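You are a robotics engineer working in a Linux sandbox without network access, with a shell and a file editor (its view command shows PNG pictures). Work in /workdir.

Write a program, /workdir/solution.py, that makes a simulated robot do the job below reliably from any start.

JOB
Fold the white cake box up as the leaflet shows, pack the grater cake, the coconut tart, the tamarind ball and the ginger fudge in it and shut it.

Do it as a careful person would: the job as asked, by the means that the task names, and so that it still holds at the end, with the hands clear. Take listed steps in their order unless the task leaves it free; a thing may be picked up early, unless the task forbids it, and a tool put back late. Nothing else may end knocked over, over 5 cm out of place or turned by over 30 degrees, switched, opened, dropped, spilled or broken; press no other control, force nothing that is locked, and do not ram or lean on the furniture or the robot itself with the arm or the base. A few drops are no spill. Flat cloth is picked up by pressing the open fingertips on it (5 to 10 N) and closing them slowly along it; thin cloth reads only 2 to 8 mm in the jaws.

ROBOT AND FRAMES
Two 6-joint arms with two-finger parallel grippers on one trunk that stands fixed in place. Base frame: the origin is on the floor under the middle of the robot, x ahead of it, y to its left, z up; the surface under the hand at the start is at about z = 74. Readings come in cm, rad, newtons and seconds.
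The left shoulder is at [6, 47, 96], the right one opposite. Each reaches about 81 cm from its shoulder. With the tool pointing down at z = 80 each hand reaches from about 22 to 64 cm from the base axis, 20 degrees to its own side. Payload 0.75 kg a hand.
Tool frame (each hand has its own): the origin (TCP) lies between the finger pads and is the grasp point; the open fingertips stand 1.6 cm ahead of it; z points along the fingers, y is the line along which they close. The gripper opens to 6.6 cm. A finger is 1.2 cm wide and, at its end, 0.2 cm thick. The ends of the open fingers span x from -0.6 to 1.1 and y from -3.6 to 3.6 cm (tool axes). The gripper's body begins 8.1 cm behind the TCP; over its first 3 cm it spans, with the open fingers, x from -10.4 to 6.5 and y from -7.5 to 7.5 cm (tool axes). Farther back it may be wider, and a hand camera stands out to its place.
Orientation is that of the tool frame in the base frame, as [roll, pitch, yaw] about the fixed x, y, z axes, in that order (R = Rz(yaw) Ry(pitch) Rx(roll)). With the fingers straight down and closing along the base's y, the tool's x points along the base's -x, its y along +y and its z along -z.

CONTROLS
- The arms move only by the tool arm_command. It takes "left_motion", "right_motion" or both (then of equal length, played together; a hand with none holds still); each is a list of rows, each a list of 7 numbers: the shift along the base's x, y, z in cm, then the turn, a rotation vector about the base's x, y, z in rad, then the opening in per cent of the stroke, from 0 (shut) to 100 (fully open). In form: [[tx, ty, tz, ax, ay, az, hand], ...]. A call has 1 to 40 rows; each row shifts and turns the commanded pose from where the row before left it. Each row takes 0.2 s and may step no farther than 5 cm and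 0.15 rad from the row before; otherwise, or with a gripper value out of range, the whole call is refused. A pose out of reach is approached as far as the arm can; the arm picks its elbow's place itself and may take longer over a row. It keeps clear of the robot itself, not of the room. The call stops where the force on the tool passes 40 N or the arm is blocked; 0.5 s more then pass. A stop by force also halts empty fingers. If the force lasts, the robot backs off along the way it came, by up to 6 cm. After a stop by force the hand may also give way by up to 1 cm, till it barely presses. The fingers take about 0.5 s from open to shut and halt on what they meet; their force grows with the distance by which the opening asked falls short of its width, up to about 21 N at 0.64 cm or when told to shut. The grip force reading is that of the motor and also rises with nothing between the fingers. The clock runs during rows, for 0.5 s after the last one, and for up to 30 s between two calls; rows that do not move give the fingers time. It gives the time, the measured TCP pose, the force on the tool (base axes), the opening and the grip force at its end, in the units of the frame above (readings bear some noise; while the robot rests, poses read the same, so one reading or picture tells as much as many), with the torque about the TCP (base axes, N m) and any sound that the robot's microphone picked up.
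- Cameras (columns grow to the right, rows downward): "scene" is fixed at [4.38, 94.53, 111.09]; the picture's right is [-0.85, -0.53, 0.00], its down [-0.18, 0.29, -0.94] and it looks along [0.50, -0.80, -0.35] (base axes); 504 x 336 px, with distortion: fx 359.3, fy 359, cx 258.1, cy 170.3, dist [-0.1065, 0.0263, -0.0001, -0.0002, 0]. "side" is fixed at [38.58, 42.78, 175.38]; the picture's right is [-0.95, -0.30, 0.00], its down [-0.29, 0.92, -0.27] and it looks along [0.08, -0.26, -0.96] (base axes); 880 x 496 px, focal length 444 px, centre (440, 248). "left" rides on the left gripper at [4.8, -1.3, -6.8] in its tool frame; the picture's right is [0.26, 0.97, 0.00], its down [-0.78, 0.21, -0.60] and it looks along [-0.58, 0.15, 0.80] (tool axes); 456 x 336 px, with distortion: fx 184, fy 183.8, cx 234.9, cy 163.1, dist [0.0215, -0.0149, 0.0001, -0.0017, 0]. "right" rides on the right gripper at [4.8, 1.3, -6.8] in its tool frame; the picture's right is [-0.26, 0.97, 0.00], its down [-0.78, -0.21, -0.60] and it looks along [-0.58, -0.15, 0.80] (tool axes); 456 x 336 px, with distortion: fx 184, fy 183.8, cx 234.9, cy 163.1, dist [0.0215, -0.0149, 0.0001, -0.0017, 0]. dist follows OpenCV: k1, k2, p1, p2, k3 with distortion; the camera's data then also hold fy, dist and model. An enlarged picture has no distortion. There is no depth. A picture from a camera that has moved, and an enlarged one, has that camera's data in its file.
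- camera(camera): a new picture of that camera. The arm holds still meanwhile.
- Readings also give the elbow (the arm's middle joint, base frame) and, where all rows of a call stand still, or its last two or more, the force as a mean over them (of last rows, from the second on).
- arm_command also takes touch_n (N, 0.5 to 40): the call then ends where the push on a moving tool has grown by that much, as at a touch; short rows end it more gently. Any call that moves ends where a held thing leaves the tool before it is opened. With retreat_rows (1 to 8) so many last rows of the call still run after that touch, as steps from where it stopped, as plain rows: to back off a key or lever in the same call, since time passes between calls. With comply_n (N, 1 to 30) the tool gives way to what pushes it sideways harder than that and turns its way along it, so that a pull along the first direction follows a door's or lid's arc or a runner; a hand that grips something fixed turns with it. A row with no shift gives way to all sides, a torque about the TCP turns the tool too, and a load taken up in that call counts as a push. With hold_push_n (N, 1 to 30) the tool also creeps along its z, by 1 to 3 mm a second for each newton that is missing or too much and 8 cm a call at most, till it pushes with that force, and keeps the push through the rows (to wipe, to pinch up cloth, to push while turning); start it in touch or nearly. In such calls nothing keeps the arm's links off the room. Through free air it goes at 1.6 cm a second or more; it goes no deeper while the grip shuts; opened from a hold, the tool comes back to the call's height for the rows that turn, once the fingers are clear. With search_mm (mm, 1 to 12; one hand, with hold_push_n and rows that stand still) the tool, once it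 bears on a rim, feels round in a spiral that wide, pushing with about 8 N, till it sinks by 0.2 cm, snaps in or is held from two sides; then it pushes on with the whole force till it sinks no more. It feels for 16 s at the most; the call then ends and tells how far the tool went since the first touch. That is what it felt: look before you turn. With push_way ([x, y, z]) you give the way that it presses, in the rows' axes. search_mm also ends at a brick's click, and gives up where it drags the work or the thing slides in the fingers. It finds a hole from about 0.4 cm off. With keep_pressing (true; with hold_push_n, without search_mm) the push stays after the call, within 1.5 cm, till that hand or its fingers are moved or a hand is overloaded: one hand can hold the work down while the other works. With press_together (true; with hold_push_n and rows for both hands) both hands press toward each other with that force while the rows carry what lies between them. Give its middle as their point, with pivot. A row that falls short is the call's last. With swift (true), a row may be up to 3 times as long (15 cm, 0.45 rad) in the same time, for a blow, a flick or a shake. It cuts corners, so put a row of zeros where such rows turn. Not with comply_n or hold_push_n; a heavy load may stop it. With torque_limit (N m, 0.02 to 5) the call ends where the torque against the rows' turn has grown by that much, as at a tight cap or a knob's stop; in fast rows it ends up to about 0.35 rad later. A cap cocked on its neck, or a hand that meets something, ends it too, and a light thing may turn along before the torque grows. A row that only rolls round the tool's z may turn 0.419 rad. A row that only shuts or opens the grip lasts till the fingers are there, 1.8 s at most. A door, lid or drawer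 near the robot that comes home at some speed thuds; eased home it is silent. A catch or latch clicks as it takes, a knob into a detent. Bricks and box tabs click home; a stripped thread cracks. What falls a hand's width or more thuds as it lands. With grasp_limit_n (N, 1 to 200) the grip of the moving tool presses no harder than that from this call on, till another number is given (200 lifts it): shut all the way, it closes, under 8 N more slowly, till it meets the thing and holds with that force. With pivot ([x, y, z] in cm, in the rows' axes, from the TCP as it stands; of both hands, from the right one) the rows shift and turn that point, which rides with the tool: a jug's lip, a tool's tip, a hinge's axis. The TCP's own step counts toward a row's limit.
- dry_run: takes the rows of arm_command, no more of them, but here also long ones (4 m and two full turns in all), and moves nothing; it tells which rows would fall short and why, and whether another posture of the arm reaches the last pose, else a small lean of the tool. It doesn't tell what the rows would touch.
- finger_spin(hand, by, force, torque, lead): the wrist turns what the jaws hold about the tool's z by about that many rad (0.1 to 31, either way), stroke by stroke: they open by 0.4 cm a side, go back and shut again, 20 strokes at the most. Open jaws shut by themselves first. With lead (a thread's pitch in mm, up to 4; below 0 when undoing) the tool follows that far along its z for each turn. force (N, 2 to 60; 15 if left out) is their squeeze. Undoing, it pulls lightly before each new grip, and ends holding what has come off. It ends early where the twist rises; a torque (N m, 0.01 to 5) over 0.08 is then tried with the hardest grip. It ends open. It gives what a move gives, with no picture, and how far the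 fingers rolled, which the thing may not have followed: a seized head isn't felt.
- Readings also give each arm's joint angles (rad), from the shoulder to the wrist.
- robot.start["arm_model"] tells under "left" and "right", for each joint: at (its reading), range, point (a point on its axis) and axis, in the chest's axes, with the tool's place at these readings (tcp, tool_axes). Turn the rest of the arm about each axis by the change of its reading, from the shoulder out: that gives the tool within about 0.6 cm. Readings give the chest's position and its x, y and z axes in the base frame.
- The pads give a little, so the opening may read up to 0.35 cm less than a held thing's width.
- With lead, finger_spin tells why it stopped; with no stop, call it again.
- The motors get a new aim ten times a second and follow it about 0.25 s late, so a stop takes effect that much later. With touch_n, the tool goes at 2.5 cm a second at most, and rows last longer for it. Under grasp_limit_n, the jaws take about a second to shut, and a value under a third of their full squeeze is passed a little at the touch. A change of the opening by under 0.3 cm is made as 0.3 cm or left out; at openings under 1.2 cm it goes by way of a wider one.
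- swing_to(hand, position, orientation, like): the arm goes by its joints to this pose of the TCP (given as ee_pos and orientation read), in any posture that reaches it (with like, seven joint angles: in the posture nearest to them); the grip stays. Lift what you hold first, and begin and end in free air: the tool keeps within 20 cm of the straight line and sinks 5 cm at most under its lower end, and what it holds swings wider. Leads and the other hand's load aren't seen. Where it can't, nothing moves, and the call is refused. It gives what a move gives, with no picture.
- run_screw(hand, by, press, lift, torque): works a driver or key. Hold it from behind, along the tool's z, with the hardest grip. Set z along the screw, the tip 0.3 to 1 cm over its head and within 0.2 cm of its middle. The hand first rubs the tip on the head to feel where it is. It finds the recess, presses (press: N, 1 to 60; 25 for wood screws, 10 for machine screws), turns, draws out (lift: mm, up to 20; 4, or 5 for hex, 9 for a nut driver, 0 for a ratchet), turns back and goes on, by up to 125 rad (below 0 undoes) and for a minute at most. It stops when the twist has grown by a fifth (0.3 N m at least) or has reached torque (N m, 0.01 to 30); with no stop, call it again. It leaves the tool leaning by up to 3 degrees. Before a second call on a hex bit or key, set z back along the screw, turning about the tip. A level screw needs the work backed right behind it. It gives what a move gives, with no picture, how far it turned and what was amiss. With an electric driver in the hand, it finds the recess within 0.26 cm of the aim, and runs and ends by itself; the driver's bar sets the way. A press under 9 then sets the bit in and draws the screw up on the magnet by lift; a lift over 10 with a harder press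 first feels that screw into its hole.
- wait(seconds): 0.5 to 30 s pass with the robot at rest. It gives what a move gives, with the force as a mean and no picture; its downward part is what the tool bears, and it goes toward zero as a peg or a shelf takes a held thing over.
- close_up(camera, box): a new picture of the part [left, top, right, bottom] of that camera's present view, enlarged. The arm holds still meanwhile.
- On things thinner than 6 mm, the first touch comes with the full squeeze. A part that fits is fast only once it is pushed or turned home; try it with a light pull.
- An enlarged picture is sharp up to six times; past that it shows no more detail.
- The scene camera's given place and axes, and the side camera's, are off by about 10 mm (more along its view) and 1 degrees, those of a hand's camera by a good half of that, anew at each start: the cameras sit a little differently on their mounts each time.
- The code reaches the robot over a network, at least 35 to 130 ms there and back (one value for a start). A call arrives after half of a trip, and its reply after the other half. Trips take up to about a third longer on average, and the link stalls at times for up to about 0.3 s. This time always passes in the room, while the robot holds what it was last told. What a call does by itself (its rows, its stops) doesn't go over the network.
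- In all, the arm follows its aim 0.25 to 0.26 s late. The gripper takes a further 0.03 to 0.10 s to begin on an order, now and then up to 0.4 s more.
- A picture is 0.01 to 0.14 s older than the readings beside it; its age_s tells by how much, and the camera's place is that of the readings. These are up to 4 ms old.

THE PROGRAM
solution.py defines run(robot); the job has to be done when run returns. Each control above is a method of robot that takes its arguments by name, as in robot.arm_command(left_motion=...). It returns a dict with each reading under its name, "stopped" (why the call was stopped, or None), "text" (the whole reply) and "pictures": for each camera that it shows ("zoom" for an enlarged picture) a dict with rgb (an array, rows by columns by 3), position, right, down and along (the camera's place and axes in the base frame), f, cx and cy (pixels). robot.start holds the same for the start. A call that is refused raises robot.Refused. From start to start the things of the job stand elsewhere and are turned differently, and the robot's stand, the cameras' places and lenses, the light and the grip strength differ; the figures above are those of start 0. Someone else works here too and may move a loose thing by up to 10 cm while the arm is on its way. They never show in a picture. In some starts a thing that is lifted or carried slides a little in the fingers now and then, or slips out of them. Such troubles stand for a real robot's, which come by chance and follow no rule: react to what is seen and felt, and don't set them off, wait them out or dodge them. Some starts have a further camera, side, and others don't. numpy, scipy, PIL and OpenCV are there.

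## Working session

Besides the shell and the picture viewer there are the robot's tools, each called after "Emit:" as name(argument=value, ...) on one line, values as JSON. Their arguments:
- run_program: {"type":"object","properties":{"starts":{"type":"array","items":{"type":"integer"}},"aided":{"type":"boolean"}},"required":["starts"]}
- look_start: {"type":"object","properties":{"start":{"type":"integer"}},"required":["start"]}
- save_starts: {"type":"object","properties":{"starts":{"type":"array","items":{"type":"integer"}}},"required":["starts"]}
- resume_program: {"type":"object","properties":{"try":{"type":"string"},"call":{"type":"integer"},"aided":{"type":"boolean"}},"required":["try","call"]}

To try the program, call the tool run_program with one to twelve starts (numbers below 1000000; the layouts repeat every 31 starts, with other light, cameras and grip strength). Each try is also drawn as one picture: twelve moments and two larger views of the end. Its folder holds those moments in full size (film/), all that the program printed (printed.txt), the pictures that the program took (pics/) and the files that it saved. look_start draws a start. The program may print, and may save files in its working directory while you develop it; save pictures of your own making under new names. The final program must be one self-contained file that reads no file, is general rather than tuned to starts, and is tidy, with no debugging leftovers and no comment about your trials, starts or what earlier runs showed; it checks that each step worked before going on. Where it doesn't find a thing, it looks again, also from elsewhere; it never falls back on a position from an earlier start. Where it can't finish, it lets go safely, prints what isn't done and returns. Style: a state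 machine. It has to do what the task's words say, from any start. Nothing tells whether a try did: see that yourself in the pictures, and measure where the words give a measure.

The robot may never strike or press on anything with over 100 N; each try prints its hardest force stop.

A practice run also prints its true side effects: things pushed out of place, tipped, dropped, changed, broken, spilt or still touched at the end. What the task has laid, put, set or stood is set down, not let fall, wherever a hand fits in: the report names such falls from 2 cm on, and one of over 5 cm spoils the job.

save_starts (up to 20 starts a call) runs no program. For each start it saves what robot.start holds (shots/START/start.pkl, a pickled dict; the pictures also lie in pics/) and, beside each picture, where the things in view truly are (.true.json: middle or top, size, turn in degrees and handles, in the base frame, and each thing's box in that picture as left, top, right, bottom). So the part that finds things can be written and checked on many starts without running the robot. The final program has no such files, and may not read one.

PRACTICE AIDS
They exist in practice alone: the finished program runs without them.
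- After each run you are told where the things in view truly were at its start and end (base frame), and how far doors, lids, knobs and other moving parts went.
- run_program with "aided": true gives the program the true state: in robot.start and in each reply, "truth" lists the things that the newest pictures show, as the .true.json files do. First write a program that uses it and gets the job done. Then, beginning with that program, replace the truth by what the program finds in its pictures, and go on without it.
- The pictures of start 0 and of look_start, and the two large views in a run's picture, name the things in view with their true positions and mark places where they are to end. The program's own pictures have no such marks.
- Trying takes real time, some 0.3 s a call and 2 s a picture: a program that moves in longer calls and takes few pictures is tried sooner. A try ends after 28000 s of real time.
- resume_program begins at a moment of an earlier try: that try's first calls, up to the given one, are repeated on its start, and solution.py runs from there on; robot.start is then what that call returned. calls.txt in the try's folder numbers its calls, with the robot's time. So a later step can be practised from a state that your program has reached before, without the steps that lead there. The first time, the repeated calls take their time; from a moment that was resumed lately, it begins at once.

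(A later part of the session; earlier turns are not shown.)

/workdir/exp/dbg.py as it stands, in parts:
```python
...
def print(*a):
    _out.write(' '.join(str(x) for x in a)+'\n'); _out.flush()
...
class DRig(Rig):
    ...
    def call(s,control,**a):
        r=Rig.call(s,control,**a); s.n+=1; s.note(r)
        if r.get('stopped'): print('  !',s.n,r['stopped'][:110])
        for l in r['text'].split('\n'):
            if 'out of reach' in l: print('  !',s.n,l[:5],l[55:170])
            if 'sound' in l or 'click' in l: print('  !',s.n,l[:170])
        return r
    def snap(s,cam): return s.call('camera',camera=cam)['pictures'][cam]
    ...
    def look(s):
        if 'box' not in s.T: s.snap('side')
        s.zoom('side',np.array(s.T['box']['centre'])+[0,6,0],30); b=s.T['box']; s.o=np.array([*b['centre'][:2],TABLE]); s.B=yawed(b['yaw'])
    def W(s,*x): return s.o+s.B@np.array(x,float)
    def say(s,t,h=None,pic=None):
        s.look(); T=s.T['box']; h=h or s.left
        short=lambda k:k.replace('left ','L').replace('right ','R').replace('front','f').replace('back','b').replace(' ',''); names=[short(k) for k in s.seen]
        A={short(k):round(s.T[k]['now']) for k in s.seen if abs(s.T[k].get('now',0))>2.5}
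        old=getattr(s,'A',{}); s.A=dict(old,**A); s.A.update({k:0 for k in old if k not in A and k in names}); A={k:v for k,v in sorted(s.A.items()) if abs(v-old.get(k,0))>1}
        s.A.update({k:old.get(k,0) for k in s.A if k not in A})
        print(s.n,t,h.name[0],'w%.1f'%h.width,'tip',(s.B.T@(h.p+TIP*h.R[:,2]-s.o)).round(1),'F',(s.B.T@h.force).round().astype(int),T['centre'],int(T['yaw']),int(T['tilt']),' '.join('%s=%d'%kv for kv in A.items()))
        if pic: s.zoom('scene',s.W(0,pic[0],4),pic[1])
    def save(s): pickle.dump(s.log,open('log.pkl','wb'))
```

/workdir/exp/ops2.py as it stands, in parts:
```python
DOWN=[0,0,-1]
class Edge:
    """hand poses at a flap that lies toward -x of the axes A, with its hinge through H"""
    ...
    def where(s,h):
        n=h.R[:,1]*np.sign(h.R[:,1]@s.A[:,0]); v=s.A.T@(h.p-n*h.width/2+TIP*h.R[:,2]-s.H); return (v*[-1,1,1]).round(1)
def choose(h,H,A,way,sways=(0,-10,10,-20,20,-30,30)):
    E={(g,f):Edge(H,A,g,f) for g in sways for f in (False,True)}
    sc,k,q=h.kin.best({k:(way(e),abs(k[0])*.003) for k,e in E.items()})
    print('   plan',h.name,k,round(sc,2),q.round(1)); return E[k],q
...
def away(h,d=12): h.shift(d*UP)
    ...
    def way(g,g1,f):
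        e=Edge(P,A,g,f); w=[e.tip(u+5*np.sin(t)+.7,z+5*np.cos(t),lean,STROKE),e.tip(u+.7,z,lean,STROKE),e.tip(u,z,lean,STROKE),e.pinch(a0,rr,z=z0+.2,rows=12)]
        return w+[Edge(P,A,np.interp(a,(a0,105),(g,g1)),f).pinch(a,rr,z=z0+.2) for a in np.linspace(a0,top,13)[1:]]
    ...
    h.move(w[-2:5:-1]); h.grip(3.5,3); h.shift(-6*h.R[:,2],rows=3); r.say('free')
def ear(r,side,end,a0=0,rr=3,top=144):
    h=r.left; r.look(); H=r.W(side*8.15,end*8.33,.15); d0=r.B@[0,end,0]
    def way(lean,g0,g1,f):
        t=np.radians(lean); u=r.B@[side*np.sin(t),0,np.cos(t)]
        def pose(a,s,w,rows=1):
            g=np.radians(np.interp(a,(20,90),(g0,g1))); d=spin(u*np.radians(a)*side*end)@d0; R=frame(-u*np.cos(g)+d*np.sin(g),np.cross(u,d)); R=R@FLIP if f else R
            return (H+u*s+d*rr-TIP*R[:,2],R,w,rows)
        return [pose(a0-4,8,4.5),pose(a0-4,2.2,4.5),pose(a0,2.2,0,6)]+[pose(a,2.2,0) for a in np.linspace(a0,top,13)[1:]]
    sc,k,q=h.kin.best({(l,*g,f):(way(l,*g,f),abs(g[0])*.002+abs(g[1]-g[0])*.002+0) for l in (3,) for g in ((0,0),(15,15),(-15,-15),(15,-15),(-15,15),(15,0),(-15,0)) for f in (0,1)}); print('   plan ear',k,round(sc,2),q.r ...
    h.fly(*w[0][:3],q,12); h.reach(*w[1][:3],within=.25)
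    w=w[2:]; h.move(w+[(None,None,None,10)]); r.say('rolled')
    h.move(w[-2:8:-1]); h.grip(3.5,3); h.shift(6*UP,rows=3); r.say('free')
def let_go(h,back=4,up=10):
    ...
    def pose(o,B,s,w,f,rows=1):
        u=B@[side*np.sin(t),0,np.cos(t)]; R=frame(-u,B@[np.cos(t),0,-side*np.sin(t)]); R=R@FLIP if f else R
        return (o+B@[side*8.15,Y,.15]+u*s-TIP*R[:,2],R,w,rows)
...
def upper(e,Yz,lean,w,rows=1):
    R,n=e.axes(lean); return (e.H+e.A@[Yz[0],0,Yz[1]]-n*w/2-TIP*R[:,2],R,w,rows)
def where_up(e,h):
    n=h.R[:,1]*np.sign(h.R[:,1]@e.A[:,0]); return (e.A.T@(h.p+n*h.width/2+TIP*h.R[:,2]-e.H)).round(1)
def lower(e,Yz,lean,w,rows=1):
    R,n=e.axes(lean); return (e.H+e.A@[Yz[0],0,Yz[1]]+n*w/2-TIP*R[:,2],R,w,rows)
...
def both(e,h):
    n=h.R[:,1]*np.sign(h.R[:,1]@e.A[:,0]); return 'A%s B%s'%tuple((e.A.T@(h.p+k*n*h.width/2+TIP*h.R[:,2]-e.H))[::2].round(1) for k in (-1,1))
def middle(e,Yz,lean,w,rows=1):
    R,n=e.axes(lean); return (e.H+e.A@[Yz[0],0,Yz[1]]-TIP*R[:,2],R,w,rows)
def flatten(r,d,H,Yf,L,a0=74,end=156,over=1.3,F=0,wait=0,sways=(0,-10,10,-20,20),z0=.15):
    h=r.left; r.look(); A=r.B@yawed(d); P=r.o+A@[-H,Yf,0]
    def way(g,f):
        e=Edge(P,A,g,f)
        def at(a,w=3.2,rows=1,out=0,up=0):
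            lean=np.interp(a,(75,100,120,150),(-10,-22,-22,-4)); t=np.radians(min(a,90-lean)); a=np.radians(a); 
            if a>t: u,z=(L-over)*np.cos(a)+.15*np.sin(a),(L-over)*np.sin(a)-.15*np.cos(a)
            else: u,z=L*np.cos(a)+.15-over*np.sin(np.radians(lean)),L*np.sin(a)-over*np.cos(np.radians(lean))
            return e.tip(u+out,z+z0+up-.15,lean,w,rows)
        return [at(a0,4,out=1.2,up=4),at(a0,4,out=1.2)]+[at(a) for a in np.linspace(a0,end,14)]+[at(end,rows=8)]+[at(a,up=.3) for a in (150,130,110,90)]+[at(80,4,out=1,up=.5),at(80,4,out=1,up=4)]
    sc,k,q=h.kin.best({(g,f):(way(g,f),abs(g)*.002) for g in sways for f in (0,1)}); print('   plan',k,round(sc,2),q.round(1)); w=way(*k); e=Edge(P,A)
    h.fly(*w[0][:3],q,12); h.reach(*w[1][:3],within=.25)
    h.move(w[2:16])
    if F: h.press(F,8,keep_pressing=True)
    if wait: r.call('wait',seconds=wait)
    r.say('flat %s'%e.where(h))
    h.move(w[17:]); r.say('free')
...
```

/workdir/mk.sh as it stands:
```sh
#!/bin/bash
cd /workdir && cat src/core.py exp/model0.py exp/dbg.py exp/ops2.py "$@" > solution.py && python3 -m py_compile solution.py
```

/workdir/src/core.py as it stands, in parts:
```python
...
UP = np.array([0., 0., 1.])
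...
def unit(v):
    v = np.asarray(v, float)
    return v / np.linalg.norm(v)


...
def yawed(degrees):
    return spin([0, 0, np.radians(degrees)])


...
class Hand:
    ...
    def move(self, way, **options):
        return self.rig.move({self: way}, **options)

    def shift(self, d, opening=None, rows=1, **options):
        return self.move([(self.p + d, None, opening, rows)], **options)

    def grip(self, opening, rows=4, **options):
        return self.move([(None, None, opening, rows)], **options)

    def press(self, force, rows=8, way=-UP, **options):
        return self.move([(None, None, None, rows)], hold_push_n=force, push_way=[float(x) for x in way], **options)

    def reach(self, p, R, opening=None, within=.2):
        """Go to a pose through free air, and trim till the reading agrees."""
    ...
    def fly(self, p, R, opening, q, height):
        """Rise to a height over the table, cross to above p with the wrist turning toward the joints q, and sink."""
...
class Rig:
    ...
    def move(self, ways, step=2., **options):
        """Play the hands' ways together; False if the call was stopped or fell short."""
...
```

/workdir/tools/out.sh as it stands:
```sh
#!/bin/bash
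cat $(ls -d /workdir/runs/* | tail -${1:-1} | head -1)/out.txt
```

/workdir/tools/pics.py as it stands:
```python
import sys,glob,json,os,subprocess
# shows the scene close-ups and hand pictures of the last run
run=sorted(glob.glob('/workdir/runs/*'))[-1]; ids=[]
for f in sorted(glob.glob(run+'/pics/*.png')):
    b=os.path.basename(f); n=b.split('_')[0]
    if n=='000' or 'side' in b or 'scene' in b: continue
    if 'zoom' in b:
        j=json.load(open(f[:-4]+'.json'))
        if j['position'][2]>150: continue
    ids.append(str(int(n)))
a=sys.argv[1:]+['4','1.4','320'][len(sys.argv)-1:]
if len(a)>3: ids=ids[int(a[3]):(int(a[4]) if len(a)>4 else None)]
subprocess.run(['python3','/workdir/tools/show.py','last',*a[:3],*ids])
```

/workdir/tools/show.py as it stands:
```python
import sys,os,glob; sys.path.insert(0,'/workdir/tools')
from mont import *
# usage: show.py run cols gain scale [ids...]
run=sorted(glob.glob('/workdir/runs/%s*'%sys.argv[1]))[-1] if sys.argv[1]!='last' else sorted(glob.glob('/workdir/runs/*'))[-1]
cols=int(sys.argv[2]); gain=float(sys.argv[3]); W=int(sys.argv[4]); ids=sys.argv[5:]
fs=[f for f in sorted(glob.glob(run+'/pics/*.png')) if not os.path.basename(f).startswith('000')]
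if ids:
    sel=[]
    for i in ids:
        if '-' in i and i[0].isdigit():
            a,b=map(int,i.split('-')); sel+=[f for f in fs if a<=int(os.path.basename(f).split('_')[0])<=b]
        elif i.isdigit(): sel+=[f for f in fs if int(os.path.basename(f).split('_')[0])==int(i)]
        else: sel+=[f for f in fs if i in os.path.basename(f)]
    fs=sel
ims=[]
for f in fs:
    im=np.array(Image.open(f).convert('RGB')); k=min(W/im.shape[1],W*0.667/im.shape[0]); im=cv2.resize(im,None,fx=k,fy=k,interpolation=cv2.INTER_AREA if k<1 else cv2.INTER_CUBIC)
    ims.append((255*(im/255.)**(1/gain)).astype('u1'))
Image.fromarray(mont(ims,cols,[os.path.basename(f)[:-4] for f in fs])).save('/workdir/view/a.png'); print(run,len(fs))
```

```bash
cd /workdir && tools/out.sh; tail -1 $(ls -d runs/* | tail -1)/calls.txt | cut -c1-150; python3 tools/pics.py 3 1.4 420
```

```text
   plan right (0, False) 0.23 [0.9 0.8 1.4 1.1 0.4 0.1]
7 back A[-8.8  2.7] B[-8.8  2.7] r w0.0 tip [-1.2 -8.8  2.7] F [ -6 -11   5] [39.9, 21.5, 74.1] -5 0 Lbear=77 Lfear=94 Lside=78 Rbear=79 Rfear=94 Rside=78 fwall=91 innerwall=34 walltop=18
9 press A[-5.9  5.1] B[-3.7  3.5] l w2.8 tip [-1.  -5.7  4.3] F [-10   8  20] [39.8, 22.4, 74.2] -5 0 Lfear=89 Rfear=89 fwall=88 innerwall=81 walltop=16
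13 press A[-6.7  4.8] B[-4.4  3.1] l w2.8 tip [-0.9 -5.8  3.9] F [-14  13  31] [40.4, 21.7, 74.2] -5 0 Lside=80 Rside=80 innerwall=94 walltop=14
  ! 15 stopped in row 5 (left hand): the force on the tool passed its limit at 40 N (the readings are from after the 
16 press A[-7.5  5.2] B[-4.8  3.2] l w3.4 tip [-0.9 -6.6  4.2] F [ 3 -1  1] [40.9, 21.9, 74.2] -6 0 Lfear=86 Rfear=86 fwall=75 innerwall=90
  ! 18 stopped in row 4 (left hand): the force on the tool passed its limit at 40 N (the readings are from after the 
19 press A[-8.   5.4] B[-7.2  4.8] l w1.1 tip [-0.9 -8.4  5.1] F [ 0 -2  6] [41.3, 22.2, 74.2] -6 0 Lfear=84 Lside=83 Rfear=84 Rside=83 fwall=60 innerwall=95 walltop=10
22 push A[-8.3  5.5] B[-7.6  5. ] l w0.8 tip [-1.  -9.   5.3] F [-7  8 13] [41.5, 22.4, 74.2] -5 0 Lfear=82 Rfear=82 fwall=53 innerwall=92 walltop=14
24 push A[-8.8  4.9] B[-8.2  4.4] l w0.8 tip [-0.9 -9.9  4.7] F [-10  15  17] [41.7, 22.7, 74.2] -5 0 Lfear=79 Rfear=79 fwall=42 innerwall=100 walltop=16
26 push A[-10.    3.8] B[-9.8  3.7] l w0.2 tip [ -0.9 -12.4   3.8] F [-10  18  21] [42.0, 23.9, 74.4] -4 1 Lfear=77 Rfear=76 fwall=14 innerwall=102 walltop=14
29 off l w0.2 tip [ -0.9 -12.2   4.6] F [ 8 -6 -4] [41.3, 26.0, 74.4] -6 1 fwall=23 innerwall=92
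297 539.5 s close_up
/workdir/runs/074_start0 7
```

View /workdir/view/a.png

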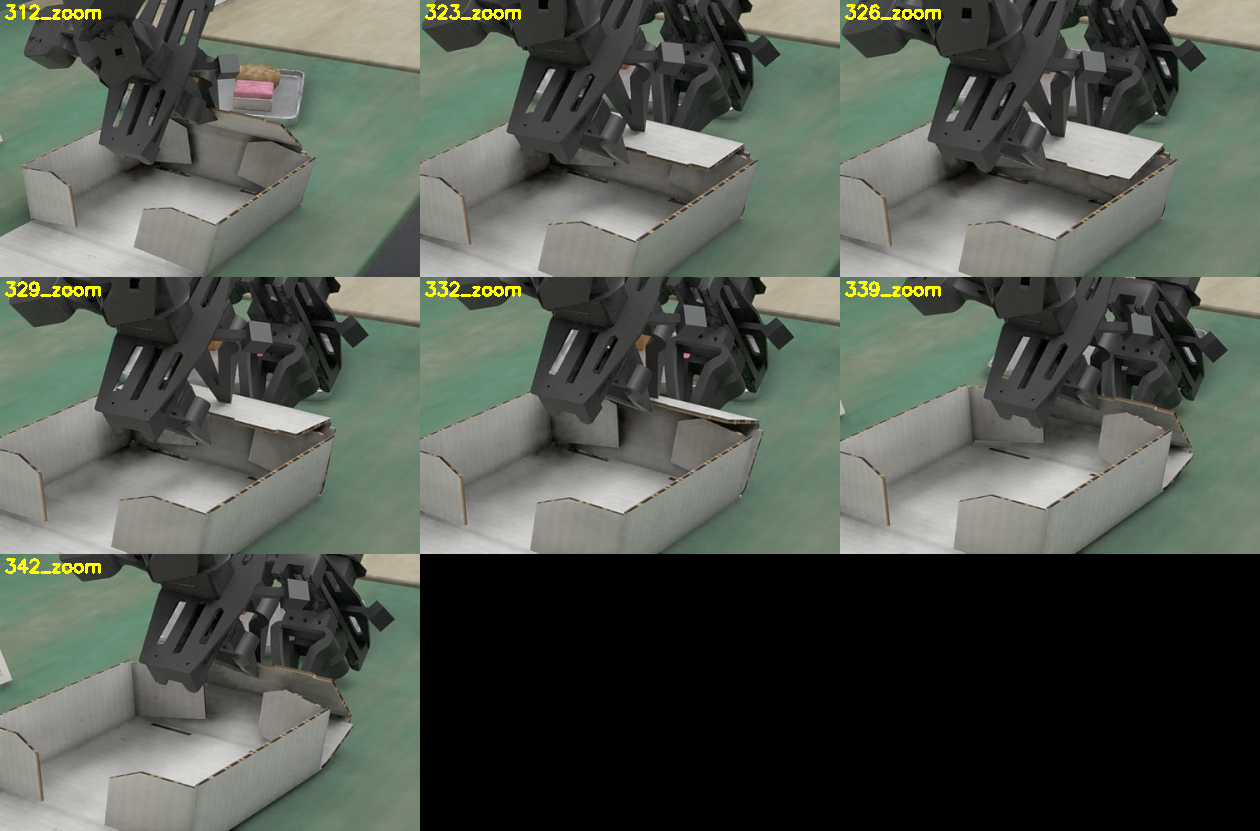

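```bash
cd /workdir && python3 - <<'EOF'
s=open('exp/ops2.py').read()
s=s.replace("def ear(r,side,end,a0=0,rr=3,top=144):","def ear(r,side,end,a0=0,rr=3,top=144,cycles=0,low=70,wait=0):")
s=s.replace("""        return [pose(a0-4,8,4.5),pose(a0-4,2.2,4.5),pose(a0,2.2,0,6)]+[pose(a,2.2,0) for a in np.linspace(a0,top,13)[1:]]""","""        arc=lambda a,b:[pose(x,2.2,0) for x in np.linspace(a,b,int(abs(a-b)/12)+2)[1:]]
        return [pose(a0-4,8,4.5),pose(a0-4,2.2,4.5),pose(a0,2.2,0,6)]+arc(a0,top)+(arc(top,low)+arc(low,top))*cycles,arc(top,100)""")
s=s.replace("(way(l,*g,f),abs(g[0])*.002+abs(g[1]-g[0])*.002+0)","(way(l,*g,f)[0][:16],abs(g[0])*.002+abs(g[1]-g[0])*.002+0)")
s=s.replace("print('   plan ear',k,round(sc,2),q.round(1)); w=way(*k)","print('   plan ear',k,round(sc,2),q.round(1)); w,back=way(*k)")
s=s.replace("""    h.move(w[-2:8:-1]); h.grip(3.5,3); h.shift(6*UP,rows=3); r.say('free')""","""    if wait: r.call('wait',seconds=wait)
    h.move(back); h.grip(3.5,3); h.shift(6*UP,rows=3); r.say('free')""")
open('exp/ops2.py','w').write(s)
EOF
cat > exp/e49.py <<'EOF'
def run(robot):
    r=DRig(robot); r.look(); r.left.opening=0; away(r.left,10); r.say('start')
    ear(r,1,-1,a0=78); ear(r,1,-1,a0=82,cycles=2,low=70); ear(r,1,-1,a0=84,cycles=2,low=30)
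    ear(r,-1,-1,a0=78,wait=30); ear(r,-1,-1,a0=82,top=156); ear(r,-1,-1,a0=84,cycles=4,low=115,top=150)
    r.save()
EOF
./mk.sh exp/e49.py
```

```text
(no output)
```

Emit:
resume_program(try="069_start0", call=241, aided=true)

```text
start 0: the program ran to its end; ended at 556 s after 59 calls; force stops 0; side effects: none; picture: runs/075_start0/film.png
truly, at the start (base frame, cm): white cake box middle [41.0, 19.8, 74.1], turned 17.0 degrees; grater cake middle [45.0, -8.2, 75.5], turned -69.0 degrees; white cake box inside top [41.0, 19.9, 74.3], turned 17.0 degrees; coconut tart middle [47.3, -15.9, 75.4], turned -73.0 degrees; tamarind ball middle [53.0, -5.7, 75.7], turned -73.0 degrees; ginger fudge middle [55.4, -13.4, 75.4], turned 7.0 degrees; white cake box left side middle [30.9, 16.7, 74.1], turned to 0.0 degrees (shut 90.0, open 0.0); white cake box left front ear middle [34.1, 5.9, 74.1], turned to -0.0 degrees (shut 90.0, open 0.0); white cake box front wall middle [44.2, 9.1, 74.1], turned to -0.0 degrees (shut 90.0, open 0.0); white cake box wall top middle [45.0, 6.4, 74.1], turned to -0.0 degrees (shut 90.0, open 0.0); white cake box left back ear middle [27.7, 27.3, 74.1], turned to 0.0 degrees (shut 90.0, open 0.0); cooling tray middle [50.2, -10.8, 74.6], turned -73.0 degrees; white cake box inner wall middle [45.8, 3.8, 74.1], turned to 0.0 degrees (shut 90.0, open 0.0); white cake box back wall middle [37.9, 30.4, 74.1], turned to -0.0 degrees (shut 90.0, open 0.0); white cake box right side middle [51.2, 22.8, 74.1], turned to 0.0 degrees (shut 90.0, open 0.0); white cake box right front ear middle [54.4, 12.0, 74.1], turned to -0.0 degrees (shut 90.0, open 0.0)
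truly, at the end (base frame, cm): white cake box middle [39.0, 18.7, 74.2], turned -13.0 degrees; grater cake middle [45.0, -9.0, 75.5], turned -70.0 degrees; white cake box inside top [39.1, 18.8, 74.3], turned -13.0 degrees; coconut tart middle [47.3, -15.9, 75.4], turned -73.0 degrees; tamarind ball middle [53.0, -5.7, 75.7], turned -73.0 degrees; ginger fudge middle [55.4, -13.4, 75.4], turned 7.0 degrees; white cake box right front ear middle [42.5, 7.8, 76.8], turned to 60.2 degrees (shut 90.0, open 0.0); white cake box right side middle [47.2, 16.7, 76.6], turned to 84.3 degrees (shut 90.0, open 0.0); white cake box front wall middle [36.5, 7.9, 74.2], turned to 0.6 degrees (shut 90.0, open 0.0); white cake box wall top middle [35.8, 5.1, 74.2], turned to 0.6 degrees (shut 90.0, open 0.0); white cake box left front ear middle [31.6, 11.2, 76.9], turned to 77.1 degrees (shut 90.0, open 0.0); white cake box inner wall middle [35.2, 2.5, 74.7], turned to 10.4 degrees (shut 90.0, open 0.0); white cake box right back ear middle [46.6, 26.0, 76.9], turned to 78.6 degrees (shut 90.0, open 0.0); white cake box left side middle [30.9, 20.6, 76.6], turned to 84.3 degrees (shut 90.0, open 0.0); white cake box back wall middle [41.6, 29.5, 74.2], turned to -1.3 degrees (shut 90.0, open 0.0); white cake box left back ear middle [35.5, 28.7, 76.9], turned to 76.8 degrees (shut 90.0, open 0.0)
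truly, parts that move: white cake box left side turns from 90 (shut) to 0 (open) degrees: 0 at the start, 0 to 84.3 on the way, 84.3 at the end; white cake box left front ear turns from 90 (shut) to 0 (open) degrees: -0 at the start, -0 to 77.3 on the way, 77.1 at the end; white cake box front wall turns from 90 (shut) to 0 (open) degrees: -0 at the start, -0 to 0.6 on the way, 0.6 at the end; white cake box wall top turns from 90 (shut) to 0 (open) degrees: -0 at the start, -0 to 0.6 on the way, 0.6 at the end; white cake box left back ear turns from 90 (shut) to 0 (open) degrees: 0 at the start, 0 to 77 on the way, 76.8 at the end; white cake box inner wall turns from 90 (shut) to 0 (open) degrees: 0 at the start, 0 to 10.5 on the way, 10.4 at the end; white cake box back wall turns from 90 (shut) to 0 (open) degrees: -0 at the start, -1.3 to 0.1 on the way, -1.3 at the end; white cake box right side turns from 90 (shut) to 0 (open) degrees: 0 at the start, 0 to 85.1 on the way, 84.3 at the end
```

```bash
cd /workdir && tools/out.sh; tail -1 $(ls -d runs/* | tail -1)/calls.txt | cut -c1-150
```

```text
4 start l w0.0 tip [-0.5  5.2  9.2] F [-1  2 -5] [39.2, 21.3, 74.2] -9 0 Lbear=77 Lfear=77 Lside=84 Rbear=79 Rfear=76 Rside=85 innerwall=10
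   plan ear (3, 0, 0, 1) 0.25 [0.7 0.7 1.2 0.  1.3 0.9]
  ! 6 left  n: row 7 (row 7: the arm would meet the other arm; short by 2.6 cm and 0.122 rad)
  ! 7 left  n: row 1 (row 1: the arm would meet the other arm; short by 2.8 cm and 0.035 rad)
  ! 8 left  n: row 1 (row 1: the arm would meet the other arm; short by 2.1 cm and 0.017 rad)
9 rolled l w3.8 tip [ 4.6 -6.7 10.1] F [-12   7   0] [39.2, 21.3, 74.2] -9 0 
  ! 12 left  n: row 1 (row 1: the arm would meet the other arm; short by 3.0 cm and 0.035 rad)
13 free l w3.5 tip [ 5.1 -6.6  2. ] F [-6  8  2] [39.1, 20.5, 74.2] -10 0 Rfear=55
   plan ear (3, 0, 0, 1) 0.25 [0.8 0.7 1.2 0.  1.3 0.8]
  ! 15 left  n: row 1 (row 1: the arm would meet the other arm; short by 4.1 cm and 0.017 rad)
  ! 16 left  n: row 1 (row 1: the arm would meet the other arm; short by 1.0 cm and 0.122 rad)
  ! 17 left  n: row 2 (row 2: the arm would meet the other arm; short by 0.3 cm and 0.052 rad)
18 rolled l w3.0 tip [ 5.3 -6.4  2.1] F [-18  17   6] [39.0, 20.2, 74.2] -11 0 Rfear=60
  ! 19 left  n: row 1 (row 1: the arm would meet the other arm; short by 1.1 cm and 0.122 rad)
  ! 21 left  n: row 1 (row 1: the arm would meet the other arm; short by 3.3 cm and 0.017 rad)
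22 free l w3.5 tip [ 5.4 -6.4  2.1] F [-11  12   6] [39.0, 20.2, 74.2] -11 0 Rfear=58
   plan ear (3, 0, 0, 1) 0.25 [0.8 0.7 1.2 0.  1.3 0.7]
  ! 24 left  n: row 1 (row 1: the arm would meet the other arm; short by 4.1 cm and 0.017 rad)
  ! 25 left  n: row 1 (row 1: the arm would meet the other arm; short by 1.0 cm and 0.087 rad)
  ! 26 left  n: row 3 (row 3: the arm would meet the other arm; short by 0.4 cm and 0.035 rad)
27 rolled l w2.3 tip [ 5.7 -6.6  2. ] F [-18  18  12] [39.0, 19.9, 74.2] -12 0 Rfear=60
  ! 28 left  n: row 1 (row 1: the arm would meet the other arm; short by 0.9 cm and 0.122 rad)
  ! 30 left  n: row 1 (row 1: the arm would meet the other arm; short by 3.3 cm and 0.017 rad)
31 free l w3.5 tip [ 5.6 -6.2  1.9] F [-11  14  10] [39.0, 19.5, 74.2] -12 0 Rfear=56
   plan ear (3, 0, 0, 0) 0.25 [ 1.   0.4  1.7 -0.   0.9  0.5]
  ! 33 left  n: row 1 (row 1: the arm would meet the other arm; short by 4.2 cm and 0.017 rad)
  ! 34 left  n: row 1 (row 1: the arm would meet the other arm; short by 2.1 cm and 0.07 rad)
  ! 35 left  n: row 1 (row 1: the arm would meet the other arm; short by 2.0 cm and 0.052 rad)
36 rolled l w3.8 tip [ 5.6 -5.8  1.9] F [-11  15  10] [39.0, 19.1, 74.2] -13 0 Rfear=60
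  ! 38 left  n: row 1 (row 1: the arm would meet the other arm; short by 2.0 cm and 0.122 rad)
  ! 40 left  n: row 1 (row 1: the arm would meet the other arm; short by 3.3 cm and 0.017 rad)
41 free l w3.5 tip [ 5.5 -5.8  1.6] F [-4 10  8] [39.0, 19.0, 74.2] -13 0 
   plan ear (3, 0, 0, 0) 0.25 [ 1.   0.4  1.7 -0.   0.9  0.6]
  ! 43 left  n: row 1 (row 1: the arm would meet the other arm; short by 4.2 cm and 0.017 rad)
  ! 44 left  n: row 1 (row 1: the arm would meet the other arm; short by 2.1 cm and 0.052 rad)
  ! 45 left  n: row 1 (row 1: the arm would meet the other arm; short by 2.1 cm and 0.052 rad)
46 rolled l w3.8 tip [ 5.4 -5.5  1.6] F [-4 10  8] [39.0, 18.7, 74.2] -13 0 
  ! 47 left  n: row 1 (row 1: the arm would meet the other arm; short by 1.7 cm and 0.122 rad)
  ! 49 left  n: row 1 (row 1: the arm would meet the other arm; short by 3.3 cm and 0.017 rad)
50 free l w3.5 tip [ 5.4 -5.5  1.6] F [-3 10  8] [39.0, 18.7, 74.2] -13 0 
   plan ear (3, 0, 0, 0) 0.25 [ 1.   0.4  1.7 -0.   0.9  0.6]
  ! 52 left  n: row 1 (row 1: the arm would meet the other arm; short by 4.2 cm and 0.017 rad)
  ! 53 left  n: row 1 (row 1: the arm would meet the other arm; short by 2.1 cm and 0.052 rad)
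  ! 54 left  n: row 1 (row 1: the arm would meet the other arm; short by 2.1 cm and 0.035 rad)
55 rolled l w3.8 tip [ 5.4 -5.5  1.6] F [-5 11  7] [39.0, 18.7, 74.2] -13 0 
  ! 56 left  n: row 1 (row 1: the arm would meet the other arm; short by 1.9 cm and 0.122 rad)
  ! 58 left  n: row 1 (row 1: the arm would meet the other arm; short by 3.3 cm and 0.017 rad)
59 free l w3.5 tip [ 5.4 -5.5  1.6] F [-5 11  8] [39.0, 18.7, 74.2] -13 0 
300 556.4 s close_up
```

```bash
cd /workdir && python3 - <<'EOF'
s=open('exp/dbg.py').read()
s=s.replace("""            if 'out of reach' in l: print('  !',s.n,l[:5],l[55:170])""","""            if 'out of reach' in l:
                print('  !',s.n,l[:5],l[55:170]); s.bad=getattr(s,'bad',0)+1
                if s.bad>4: raise RuntimeError('too many short rows')""")
open('exp/dbg.py','w').write(s)
EOF
sed -i 's/away(r.left,10); r.say/park(r); away(r.left,10); r.say/' exp/e49.py; ./mk.sh exp/e49.py
```

```text
(no output)
```

Emit:
resume_program(try="069_start0", call=241, aided=true)

```text
start 0: the program ran to its end; ended at 646 s after 66 calls; force stops 0; side effects: none; picture: runs/076_start0/film.png
truly, at the start (base frame, cm): white cake box middle [41.0, 19.8, 74.1], turned 17.0 degrees; grater cake middle [45.0, -8.2, 75.5], turned -69.0 degrees; white cake box inside top [41.0, 19.9, 74.3], turned 17.0 degrees; coconut tart middle [47.3, -15.9, 75.4], turned -73.0 degrees; tamarind ball middle [53.0, -5.7, 75.7], turned -73.0 degrees; ginger fudge middle [55.4, -13.4, 75.4], turned 7.0 degrees; white cake box left side middle [30.9, 16.7, 74.1], turned to 0.0 degrees (shut 90.0, open 0.0); white cake box left front ear middle [34.1, 5.9, 74.1], turned to -0.0 degrees (shut 90.0, open 0.0); white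 cake box front wall middle [44.2, 9.1, 74.1], turned to -0.0 degrees (shut 90.0, open 0.0); white cake box wall top middle [45.0, 6.4, 74.1], turned to -0.0 degrees (shut 90.0, open 0.0); white cake box left back ear middle [27.7, 27.3, 74.1], turned to 0.0 degrees (shut 90.0, open 0.0); cooling tray middle [50.2, -10.8, 74.6], turned -73.0 degrees; white cake box inner wall middle [45.8, 3.8, 74.1], turned to 0.0 degrees (shut 90.0, open 0.0); white cake box back wall middle [37.9, 30.4, 74.1], turned to -0.0 degrees (shut 90.0, open 0.0); white cake box right side middle [51.2, 22.8, 74.1], turned to 0.0 degrees (shut 90.0, open 0.0); white cake box right front ear middle [54.4, 12.0, 74.1], turned to -0.0 degrees (shut 90.0, open 0.0)
truly, at the end (base frame, cm): white cake box middle [34.8, 26.9, 74.2], turned 20.0 degrees; grater cake middle [45.0, -9.0, 75.5], turned -70.0 degrees; white cake box inside top [34.7, 27.0, 74.4], turned 20.0 degrees; coconut tart middle [47.3, -15.9, 75.4], turned -73.0 degrees; tamarind ball middle [53.0, -5.7, 75.7], turned -73.0 degrees; ginger fudge middle [55.4, -13.4, 75.4], turned 7.0 degrees; white cake box left front ear middle [32.6, 17.0, 76.8], turned to 87.0 degrees (shut 90.0, open 0.0); white cake box left side middle [27.0, 24.0, 76.7], turned to 85.5 degrees (shut 90.0, open 0.0); white cake box front wall middle [38.6, 16.4, 74.2], turned to 2.3 degrees (shut 90.0, open 0.0); white cake box wall top middle [39.6, 13.8, 74.3], turned to 0.5 degrees (shut 90.0, open 0.0); white cake box right front ear middle [43.0, 20.5, 76.9], turned to 79.9 degrees (shut 90.0, open 0.0); white cake box inner wall middle [40.5, 11.3, 74.9], turned to 10.3 degrees (shut 90.0, open 0.0); white cake box right side middle [42.7,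 29.8, 76.7], turned to 84.0 degrees (shut 90.0, open 0.0); white cake box left back ear middle [26.4, 33.3, 77.0], turned to 76.5 degrees (shut 90.0, open 0.0); white cake box right back ear middle [37.1, 37.2, 77.0], turned to 78.4 degrees (shut 90.0, open 0.0); white cake box back wall middle [30.9, 37.3, 74.2], turned to -2.4 degrees (shut 90.0, open 0.0)
truly, parts that move: white cake box left side turns from 90 (shut) to 0 (open) degrees: 0 at the start, 0 to 85.8 on the way, 85.5 at the end; white cake box left front ear turns from 90 (shut) to 0 (open) degrees: -0 at the start, -0 to 146.8 on the way, 87 at the end; white cake box front wall turns from 90 (shut) to 0 (open) degrees: -0 at the start, -0 to 2.6 on the way, 2.3 at the end; white cake box wall top turns from 90 (shut) to 0 (open) degrees: -0 at the start, -0 to 0.6 on the way, 0.5 at the end; white cake box left back ear turns from 90 (shut) to 0 (open) degrees: 0 at the start, 0 to 77 on the way, 76.5 at the end; white cake box inner wall turns from 90 (shut) to 0 (open) degrees: 0 at the start, 0 to 10.5 on the way, 10.3 at the end; white cake box back wall turns from 90 (shut) to 0 (open) degrees: -0 at the start, -4.2 to 1.7 on the way, -2.4 at the end; white cake box right side turns from 90 (shut) to 0 (open) degrees: 0 at the start, 0 to 84.9 on the way, 84 at the end
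```

```bash
cd /workdir && tools/out.sh; tail -1 $(ls -d runs/* | tail -1)/calls.txt | cut -c1-150
```

```text
5 start l w0.0 tip [-0.5  5.2  9.1] F [-2  1 -8] [39.2, 21.3, 74.2] -9 0 Lbear=77 Lfear=77 Lside=84 Rbear=79 Rfear=76 Rside=85 lid=12
   plan ear (3, 0, 0, 1) 0.25 [0.7 0.7 1.2 0.  1.3 0.9]
10 rolled l w0.2 tip [ 6.4 -5.8  2.5] F [-11   5   2] [39.3, 21.3, 74.3] -9 1 Rfear=141 innerwall=10
14 free l w3.5 tip [ 5.3 -8.1  8.2] F [-2  2 -6] [39.3, 21.4, 74.2] -9 0 Rfear=81
   plan ear (3, 0, 0, 1) 0.25 [0.7 0.7 1.2 0.  1.3 0.8]
21 rolled l w0.2 tip [ 6.2 -5.9  2.5] F [-12   5   2] [40.0, 21.7, 74.4] -12 2 Rfear=138
25 free l w3.5 tip [ 5.5 -8.4  8.4] F [-3  1 -5] [39.9, 22.1, 74.2] -13 0 Rfear=81
   plan ear (3, 0, 0, 1) 0.25 [0.7 0.7 1.2 0.  1.2 0.7]
32 rolled l w0.2 tip [ 6.3 -5.7  2.5] F [-11   5   3] [40.2, 22.0, 74.4] -13 2 Rfear=140
36 free l w3.5 tip [ 5.4 -8.1  8.3] F [-2  2 -7] [40.1, 22.2, 74.2] -14 0 Rfear=80
   plan ear (3, 0, 0, 0) 0.25 [ 0.9  0.4  1.8 -0.   0.9  0.4]
42 rolled l w0.2 tip [-6.  -7.3  2.4] F [ 4 -8  1] [36.1, 26.9, 74.3] 16 1 Lfear=118
47 free l w3.5 tip [-5.7 -9.5  8.1] F [-1  3 -6] [35.9, 26.4, 74.2] 16 0 Lfear=73 Lside=86
   plan ear (3, 0, 0, 0) 0.25 [ 0.9  0.4  1.8 -0.1  0.9  1. ]
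52 rolled l w0.4 tip [-6.9 -6.2  2.5] F [  6 -11  -5] [35.2, 27.2, 74.4] 21 2 Lfear=144 Lside=78 bwall=-4
56 free l w3.5 tip [-5.4 -8.1  8.2] F [ 0  2 -7] [34.9, 27.0, 74.2] 21 1 Lfear=84 Lside=85 bwall=0
   plan ear (3, 0, 0, 0) 0.25 [ 0.9  0.4  1.9 -0.1  0.9  1.1]
62 rolled l w0.3 tip [-6.8 -5.9  2.5] F [  5 -11  -5] [35.0, 27.1, 74.5] 21 2 Lfear=147 Lside=80 bwall=-4
66 free l w3.5 tip [-5.2 -7.8  8.2] F [-1  2 -6] [34.8, 26.9, 74.2] 20 1 Lfear=87 Lside=86 bwall=0
307 646.0 s close_up
```

```bash
cd /workdir && cat > exp/e50.py <<'EOF'
def run(robot):
    r=DRig(robot); r.look(); h=r.left; h.opening=0; X=(r.B.T@(h.tip-r.o))[0]
    e=Edge(r.W(X,0,0),r.B@yawed(90)); s=2.8; d=lambda a:np.array([-np.cos(np.radians(a)),np.sin(np.radians(a))])
    H=(e.A.T@(h.tip-e.H))[::2]-s*d(142)
    def at(th,lean,w,rows=2,dz=0): return lower(e,H+s*d(th)+[0,-dz],lean,w,rows)
    for way in ([at(147,-45,1.2,3),at(157,-35,3,3),at(170,-25,4.5,3),at(185,-15,4.5)],[at(200,-10,4.5),at(215,-10,4.5)],[at(220,-10,0,6),at(225,-35,0,4)]):
        h.move(way); r.say('press %s'%both(e,h),pic=(-8,10))
    g=r.right; X=(r.B.T@(h.tip-r.o))[0]
    def way(e):
        off=np.array([.55 if e.flip else .9,.3])*.5
        return [middle(e,np.array(p)+off,47,0,2) for p in ((-13,5),(-10,2.6),(-9.2,2.6))]
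    eg,q=choose(g,r.W(X,0,0),r.B@yawed(90),way); w=way(eg)
    g.fly(*w[0][:3],q,10); g.reach(*w[1][:3],within=.3); g.reach(*w[2][:3],within=.3); r.say('back %s'%both(eg,g),g)
    for way in ([at(240,-35,0),at(250,-35,0,dz=.2)],[at(260,-35,0,dz=.3),at(270,-35,0,dz=.4)]):
        h.move(way); r.say('press %s'%both(e,h),pic=(-8,10))
    for F in (10,18,26):
        h.press(F,8,way=unit(-e.A[:,0]-.8*UP)); r.say('push %s'%both(e,h),pic=(-8,10) if F>20 else None)
    h.shift(e.A@[3,0,2],rows=4); r.say('off',pic=(-8,10))
    r.save()
EOF
./mk.sh exp/e50.py
```

```text
(no output)
```

Emit:
resume_program(try="071_start0", call=267, aided=true)

```text
start 0: the program ran to its end; ended at 542 s after 33 calls; force stops 1, the hardest at 40 N; side effects: sweet box front is still touched; sweet box inner is still touched; picture: runs/077_start0/film.png
truly, at the start (base frame, cm): white cake box middle [41.0, 19.8, 74.1], turned 17.0 degrees; grater cake middle [45.0, -8.2, 75.5], turned -69.0 degrees; white cake box inside top [41.0, 19.9, 74.3], turned 17.0 degrees; coconut tart middle [47.3, -15.9, 75.4], turned -73.0 degrees; tamarind ball middle [53.0, -5.7, 75.7], turned -73.0 degrees; ginger fudge middle [55.4, -13.4, 75.4], turned 7.0 degrees; white cake box left side middle [30.9, 16.7, 74.1], turned to 0.0 degrees (shut 90.0, open 0.0); white cake box left front ear middle [34.1, 5.9, 74.1], turned to -0.0 degrees (shut 90.0, open 0.0); white cake box front wall middle [44.2, 9.1, 74.1], turned to -0.0 degrees (shut 90.0, open 0.0); white cake box wall top middle [45.0, 6.4, 74.1], turned to -0.0 degrees (shut 90.0, open 0.0); white cake box left back ear middle [27.7, 27.3, 74.1], turned to 0.0 degrees (shut 90.0, open 0.0); cooling tray middle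 [50.2, -10.8, 74.6], turned -73.0 degrees; white cake box inner wall middle [45.8, 3.8, 74.1], turned to 0.0 degrees (shut 90.0, open 0.0); white cake box back wall middle [37.9, 30.4, 74.1], turned to -0.0 degrees (shut 90.0, open 0.0); white cake box right side middle [51.2, 22.8, 74.1], turned to 0.0 degrees (shut 90.0, open 0.0); white cake box right front ear middle [54.4, 12.0, 74.1], turned to -0.0 degrees (shut 90.0, open 0.0)
truly, at the end (base frame, cm): white cake box middle [39.5, 20.6, 74.7], turned -2.0 degrees; grater cake middle [45.0, -9.0, 75.5], turned -70.0 degrees; white cake box inside top [39.5, 20.8, 74.8], turned -2.0 degrees; coconut tart middle [47.3, -15.9, 75.4], turned -73.0 degrees; tamarind ball middle [53.0, -5.7, 75.7], turned -73.0 degrees; ginger fudge middle [55.4, -13.4, 75.4], turned 7.0 degrees; white cake box front wall middle [39.3, 12.1, 77.5], turned to 89.2 degrees (shut 90.0, open 0.0); white cake box inner wall middle [39.3, 13.3, 78.0], turned to 112.0 degrees (shut 90.0, open 0.0); white cake box wall top middle [39.3, 12.4, 80.1], turned to 50.4 degrees (shut 90.0, open 0.0); white cake box left front ear middle [34.0, 12.6, 77.6], turned to 89.5 degrees (shut 90.0, open 0.0); white cake box right front ear middle [44.6, 12.3, 77.6], turned to 89.5 degrees (shut 90.0, open 0.0); white cake box left side middle [31.3, 21.0, 77.1], turned to 87.9 degrees (shut 90.0, open 0.0); white cake box right side middle [47.7, 20.5, 77.1], turned to 87.9 degrees (shut 90.0, open 0.0); white cake box left back ear middle [34.2, 29.8, 76.9], turned to 76.7 degrees (shut 90.0, open 0.0); white cake box right back ear middle [45.3, 29.5, 76.9], turned to 78.6 degrees (shut 90.0, open 0.0); white cake box back wall middle [39.8, 31.8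, 74.2], turned to -0.1 degrees (shut 90.0, open 0.0)
truly, parts that move: white cake box left side turns from 90 (shut) to 0 (open) degrees: 0 at the start, 0 to 87.9 on the way, 87.9 at the end; white cake box left front ear turns from 90 (shut) to 0 (open) degrees: -0 at the start, -0 to 97.5 on the way, 89.5 at the end; white cake box front wall turns from 90 (shut) to 0 (open) degrees: -0 at the start, -0 to 91.7 on the way, 89.2 at the end; white cake box wall top turns from 90 (shut) to 0 (open) degrees: -0 at the start, -0 to 60.9 on the way, 50.4 at the end; white cake box left back ear turns from 90 (shut) to 0 (open) degrees: 0 at the start, 0 to 76.9 on the way, 76.7 at the end; white cake box inner wall turns from 90 (shut) to 0 (open) degrees: 0 at the start, 0 to 121.4 on the way, 112 at the end; white cake box back wall turns from 90 (shut) to 0 (open) degrees: -0 at the start, -0.1 to -0 on the way, -0.1 at the end; white cake box right side turns from 90 (shut) to 0 (open) degrees: 0 at the start, 0 to 87.9 on the way, 87.9 at the end
```

```bash
cd /workdir && tools/out.sh; tail -1 $(ls -d runs/* | tail -1)/calls.txt | cut -c1-150; python3 tools/pics.py 4 1.4 340
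```

```text
4 press A[-6.3  5.5] B[-1.9  4.2] l w4.6 tip [-0.6 -4.3  4.8] F [-7  6 19] [39.9, 21.7, 74.1] -5 0 Lbear=77 Lfear=98 Lside=79 Rbear=79 Rfear=97 Rside=79 fwall=92 innerwall=67 walltop=22
  ! 7 stopped in row 4 (left hand): the force on the tool passed its limit at 40 N (the readings are from after the 
8 press A[-6.7  5.4] B[-2.3  4.5] l w4.5 tip [-0.5 -4.7  5. ] F [ 1 -1  3] [39.9, 21.7, 74.1] -5 0 Lfear=91 Rfear=91 fwall=88 innerwall=78
11 press A[-6.9  3.9] B[-6.9  3.9] l w0.0 tip [-0.9 -6.2  3.9] F [-1  1 16] [39.9, 20.8, 74.1] -5 0 Lfear=89 Lside=82 Rfear=89 Rside=82 innerwall=99
   plan right (0, False) 0.25 [0.9 0.8 1.4 1.2 0.4 0. ]
17 back A[-8.8  2.8] B[-8.8  2.8] r w0.0 tip [-0.9 -8.8  2.8] F [ -7 -12   5] [39.9, 20.8, 74.1] -5 0 Lside=84 Rside=84 innerwall=104 walltop=26
19 press A[-7.4  2.6] B[-7.4  2.6] l w0.0 tip [-1.1 -6.3  2.6] F [-12  15  17] [40.3, 20.4, 74.1] -4 0 innerwall=111 walltop=30
22 press A[-8.2  2. ] B[-8.2  2. ] l w0.0 tip [-1.1 -7.   2. ] F [-7 22 17] [40.4, 20.3, 74.1] -4 0 Lside=86 Rside=86 innerwall=115 walltop=43
25 push A[-9.2  0.5] B[-9.2  0.5] l w0.0 tip [-2.  -8.   0.5] F [-7 12  7] [40.3, 20.3, 74.1] -4 0 Lside=88 Rside=88 fwall=90 innerwall=121 walltop=56
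27 push A[-9.6 -0. ] B[-9.6 -0. ] l w0.0 tip [-2.1 -8.1 -0. ] F [-8 21 14] [40.4, 20.1, 74.1] -2 0 innerwall=119 walltop=60
29 push A[-9.8 -0. ] B[-9.8 -0. ] l w0.0 tip [-1.9 -8.2 -0. ] F [-8 24 18] [40.5, 19.9, 74.1] -2 0 
32 off l w0.0 tip [-2.  -6.8  1.1] F [ 7 -4 -8] [39.5, 20.6, 74.7] -2 2 innerwall=112 walltop=50
300 542.2 s close_up
/workdir/runs/077_start0 8
```

View /workdir/view/a.png

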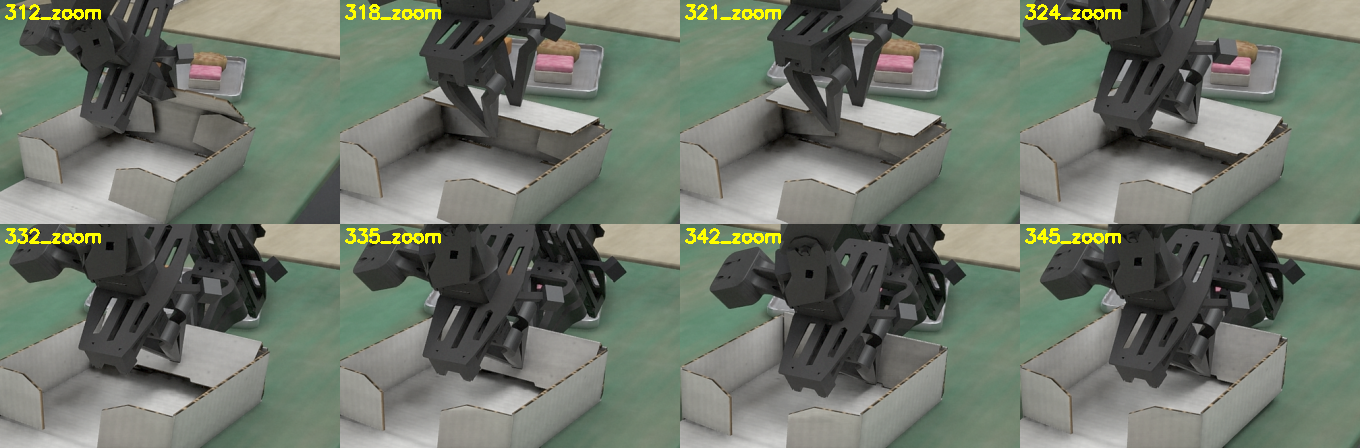

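```bash
cd /workdir && cat > exp/e51.py <<'EOF'
def run(robot):
    r=DRig(robot); r.look(); h=r.left; h.opening=0; X=(r.B.T@(h.tip-r.o))[0]
    e=Edge(r.W(X,0,0),r.B@yawed(90)); s=2.8; d=lambda a:np.array([-np.cos(np.radians(a)),np.sin(np.radians(a))])
    H=(e.A.T@(h.tip-e.H))[::2]-s*d(142)
    F1=lambda th,lean,w,rows=2:lower(e,H+s*d(th),lean,w,rows)
    h.move([F1(147,-45,1.2,3),F1(157,-30,3,3),F1(168,-10,4.2,3),F1(180,15,4.2,3),F1(180,15,.6,6),F1(180,15,.6,2)]); r.say('F1 %s'%both(e,h),pic=(-8,10))
    F2=lambda th,lean,w,rows=2:upper(e,H+(s+.6)*d(th),lean,w,rows)
    h.move([F2(183,-15,.6,3),F2(185,-20,5.5,8),F2(195,-15,5.5)]); r.say('F2 %s'%both(e,h),pic=(-8,10))
    for k in range(4):
        h.shift(e.A@[-.25,0,0],rows=5,hold_push_n=18,push_way=DOWN); z=where_up(e,h)[2]; r.say('down %s'%both(e,h))
        if z<3.6: break
    P=where_up(e,h)[::2]; r.say('',pic=(-8,10))
    h.move([upper(e,P,-12,P[0]+9.2,5)]); r.say('near %s'%both(e,h))
    Q=e.where(h)[::2]*[-1,1]
    h.move([lower(e,Q+[0,-.4],0,1.4,6),lower(e,Q+[0,-.5],4,0,6)],hold_push_n=6,push_way=DOWN); r.say('squeezed %s'%both(e,h),pic=(-8,10))
    for lean in (12,20):
        Q=e.where(h)[::2]*[-1,1]; h.move([lower(e,Q,lean,0,6)],hold_push_n=15,push_way=DOWN); r.say('lean %s'%both(e,h),pic=(-8,10))
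    r.save()
EOF
./mk.sh exp/e51.py
```

```text
(no output)
```

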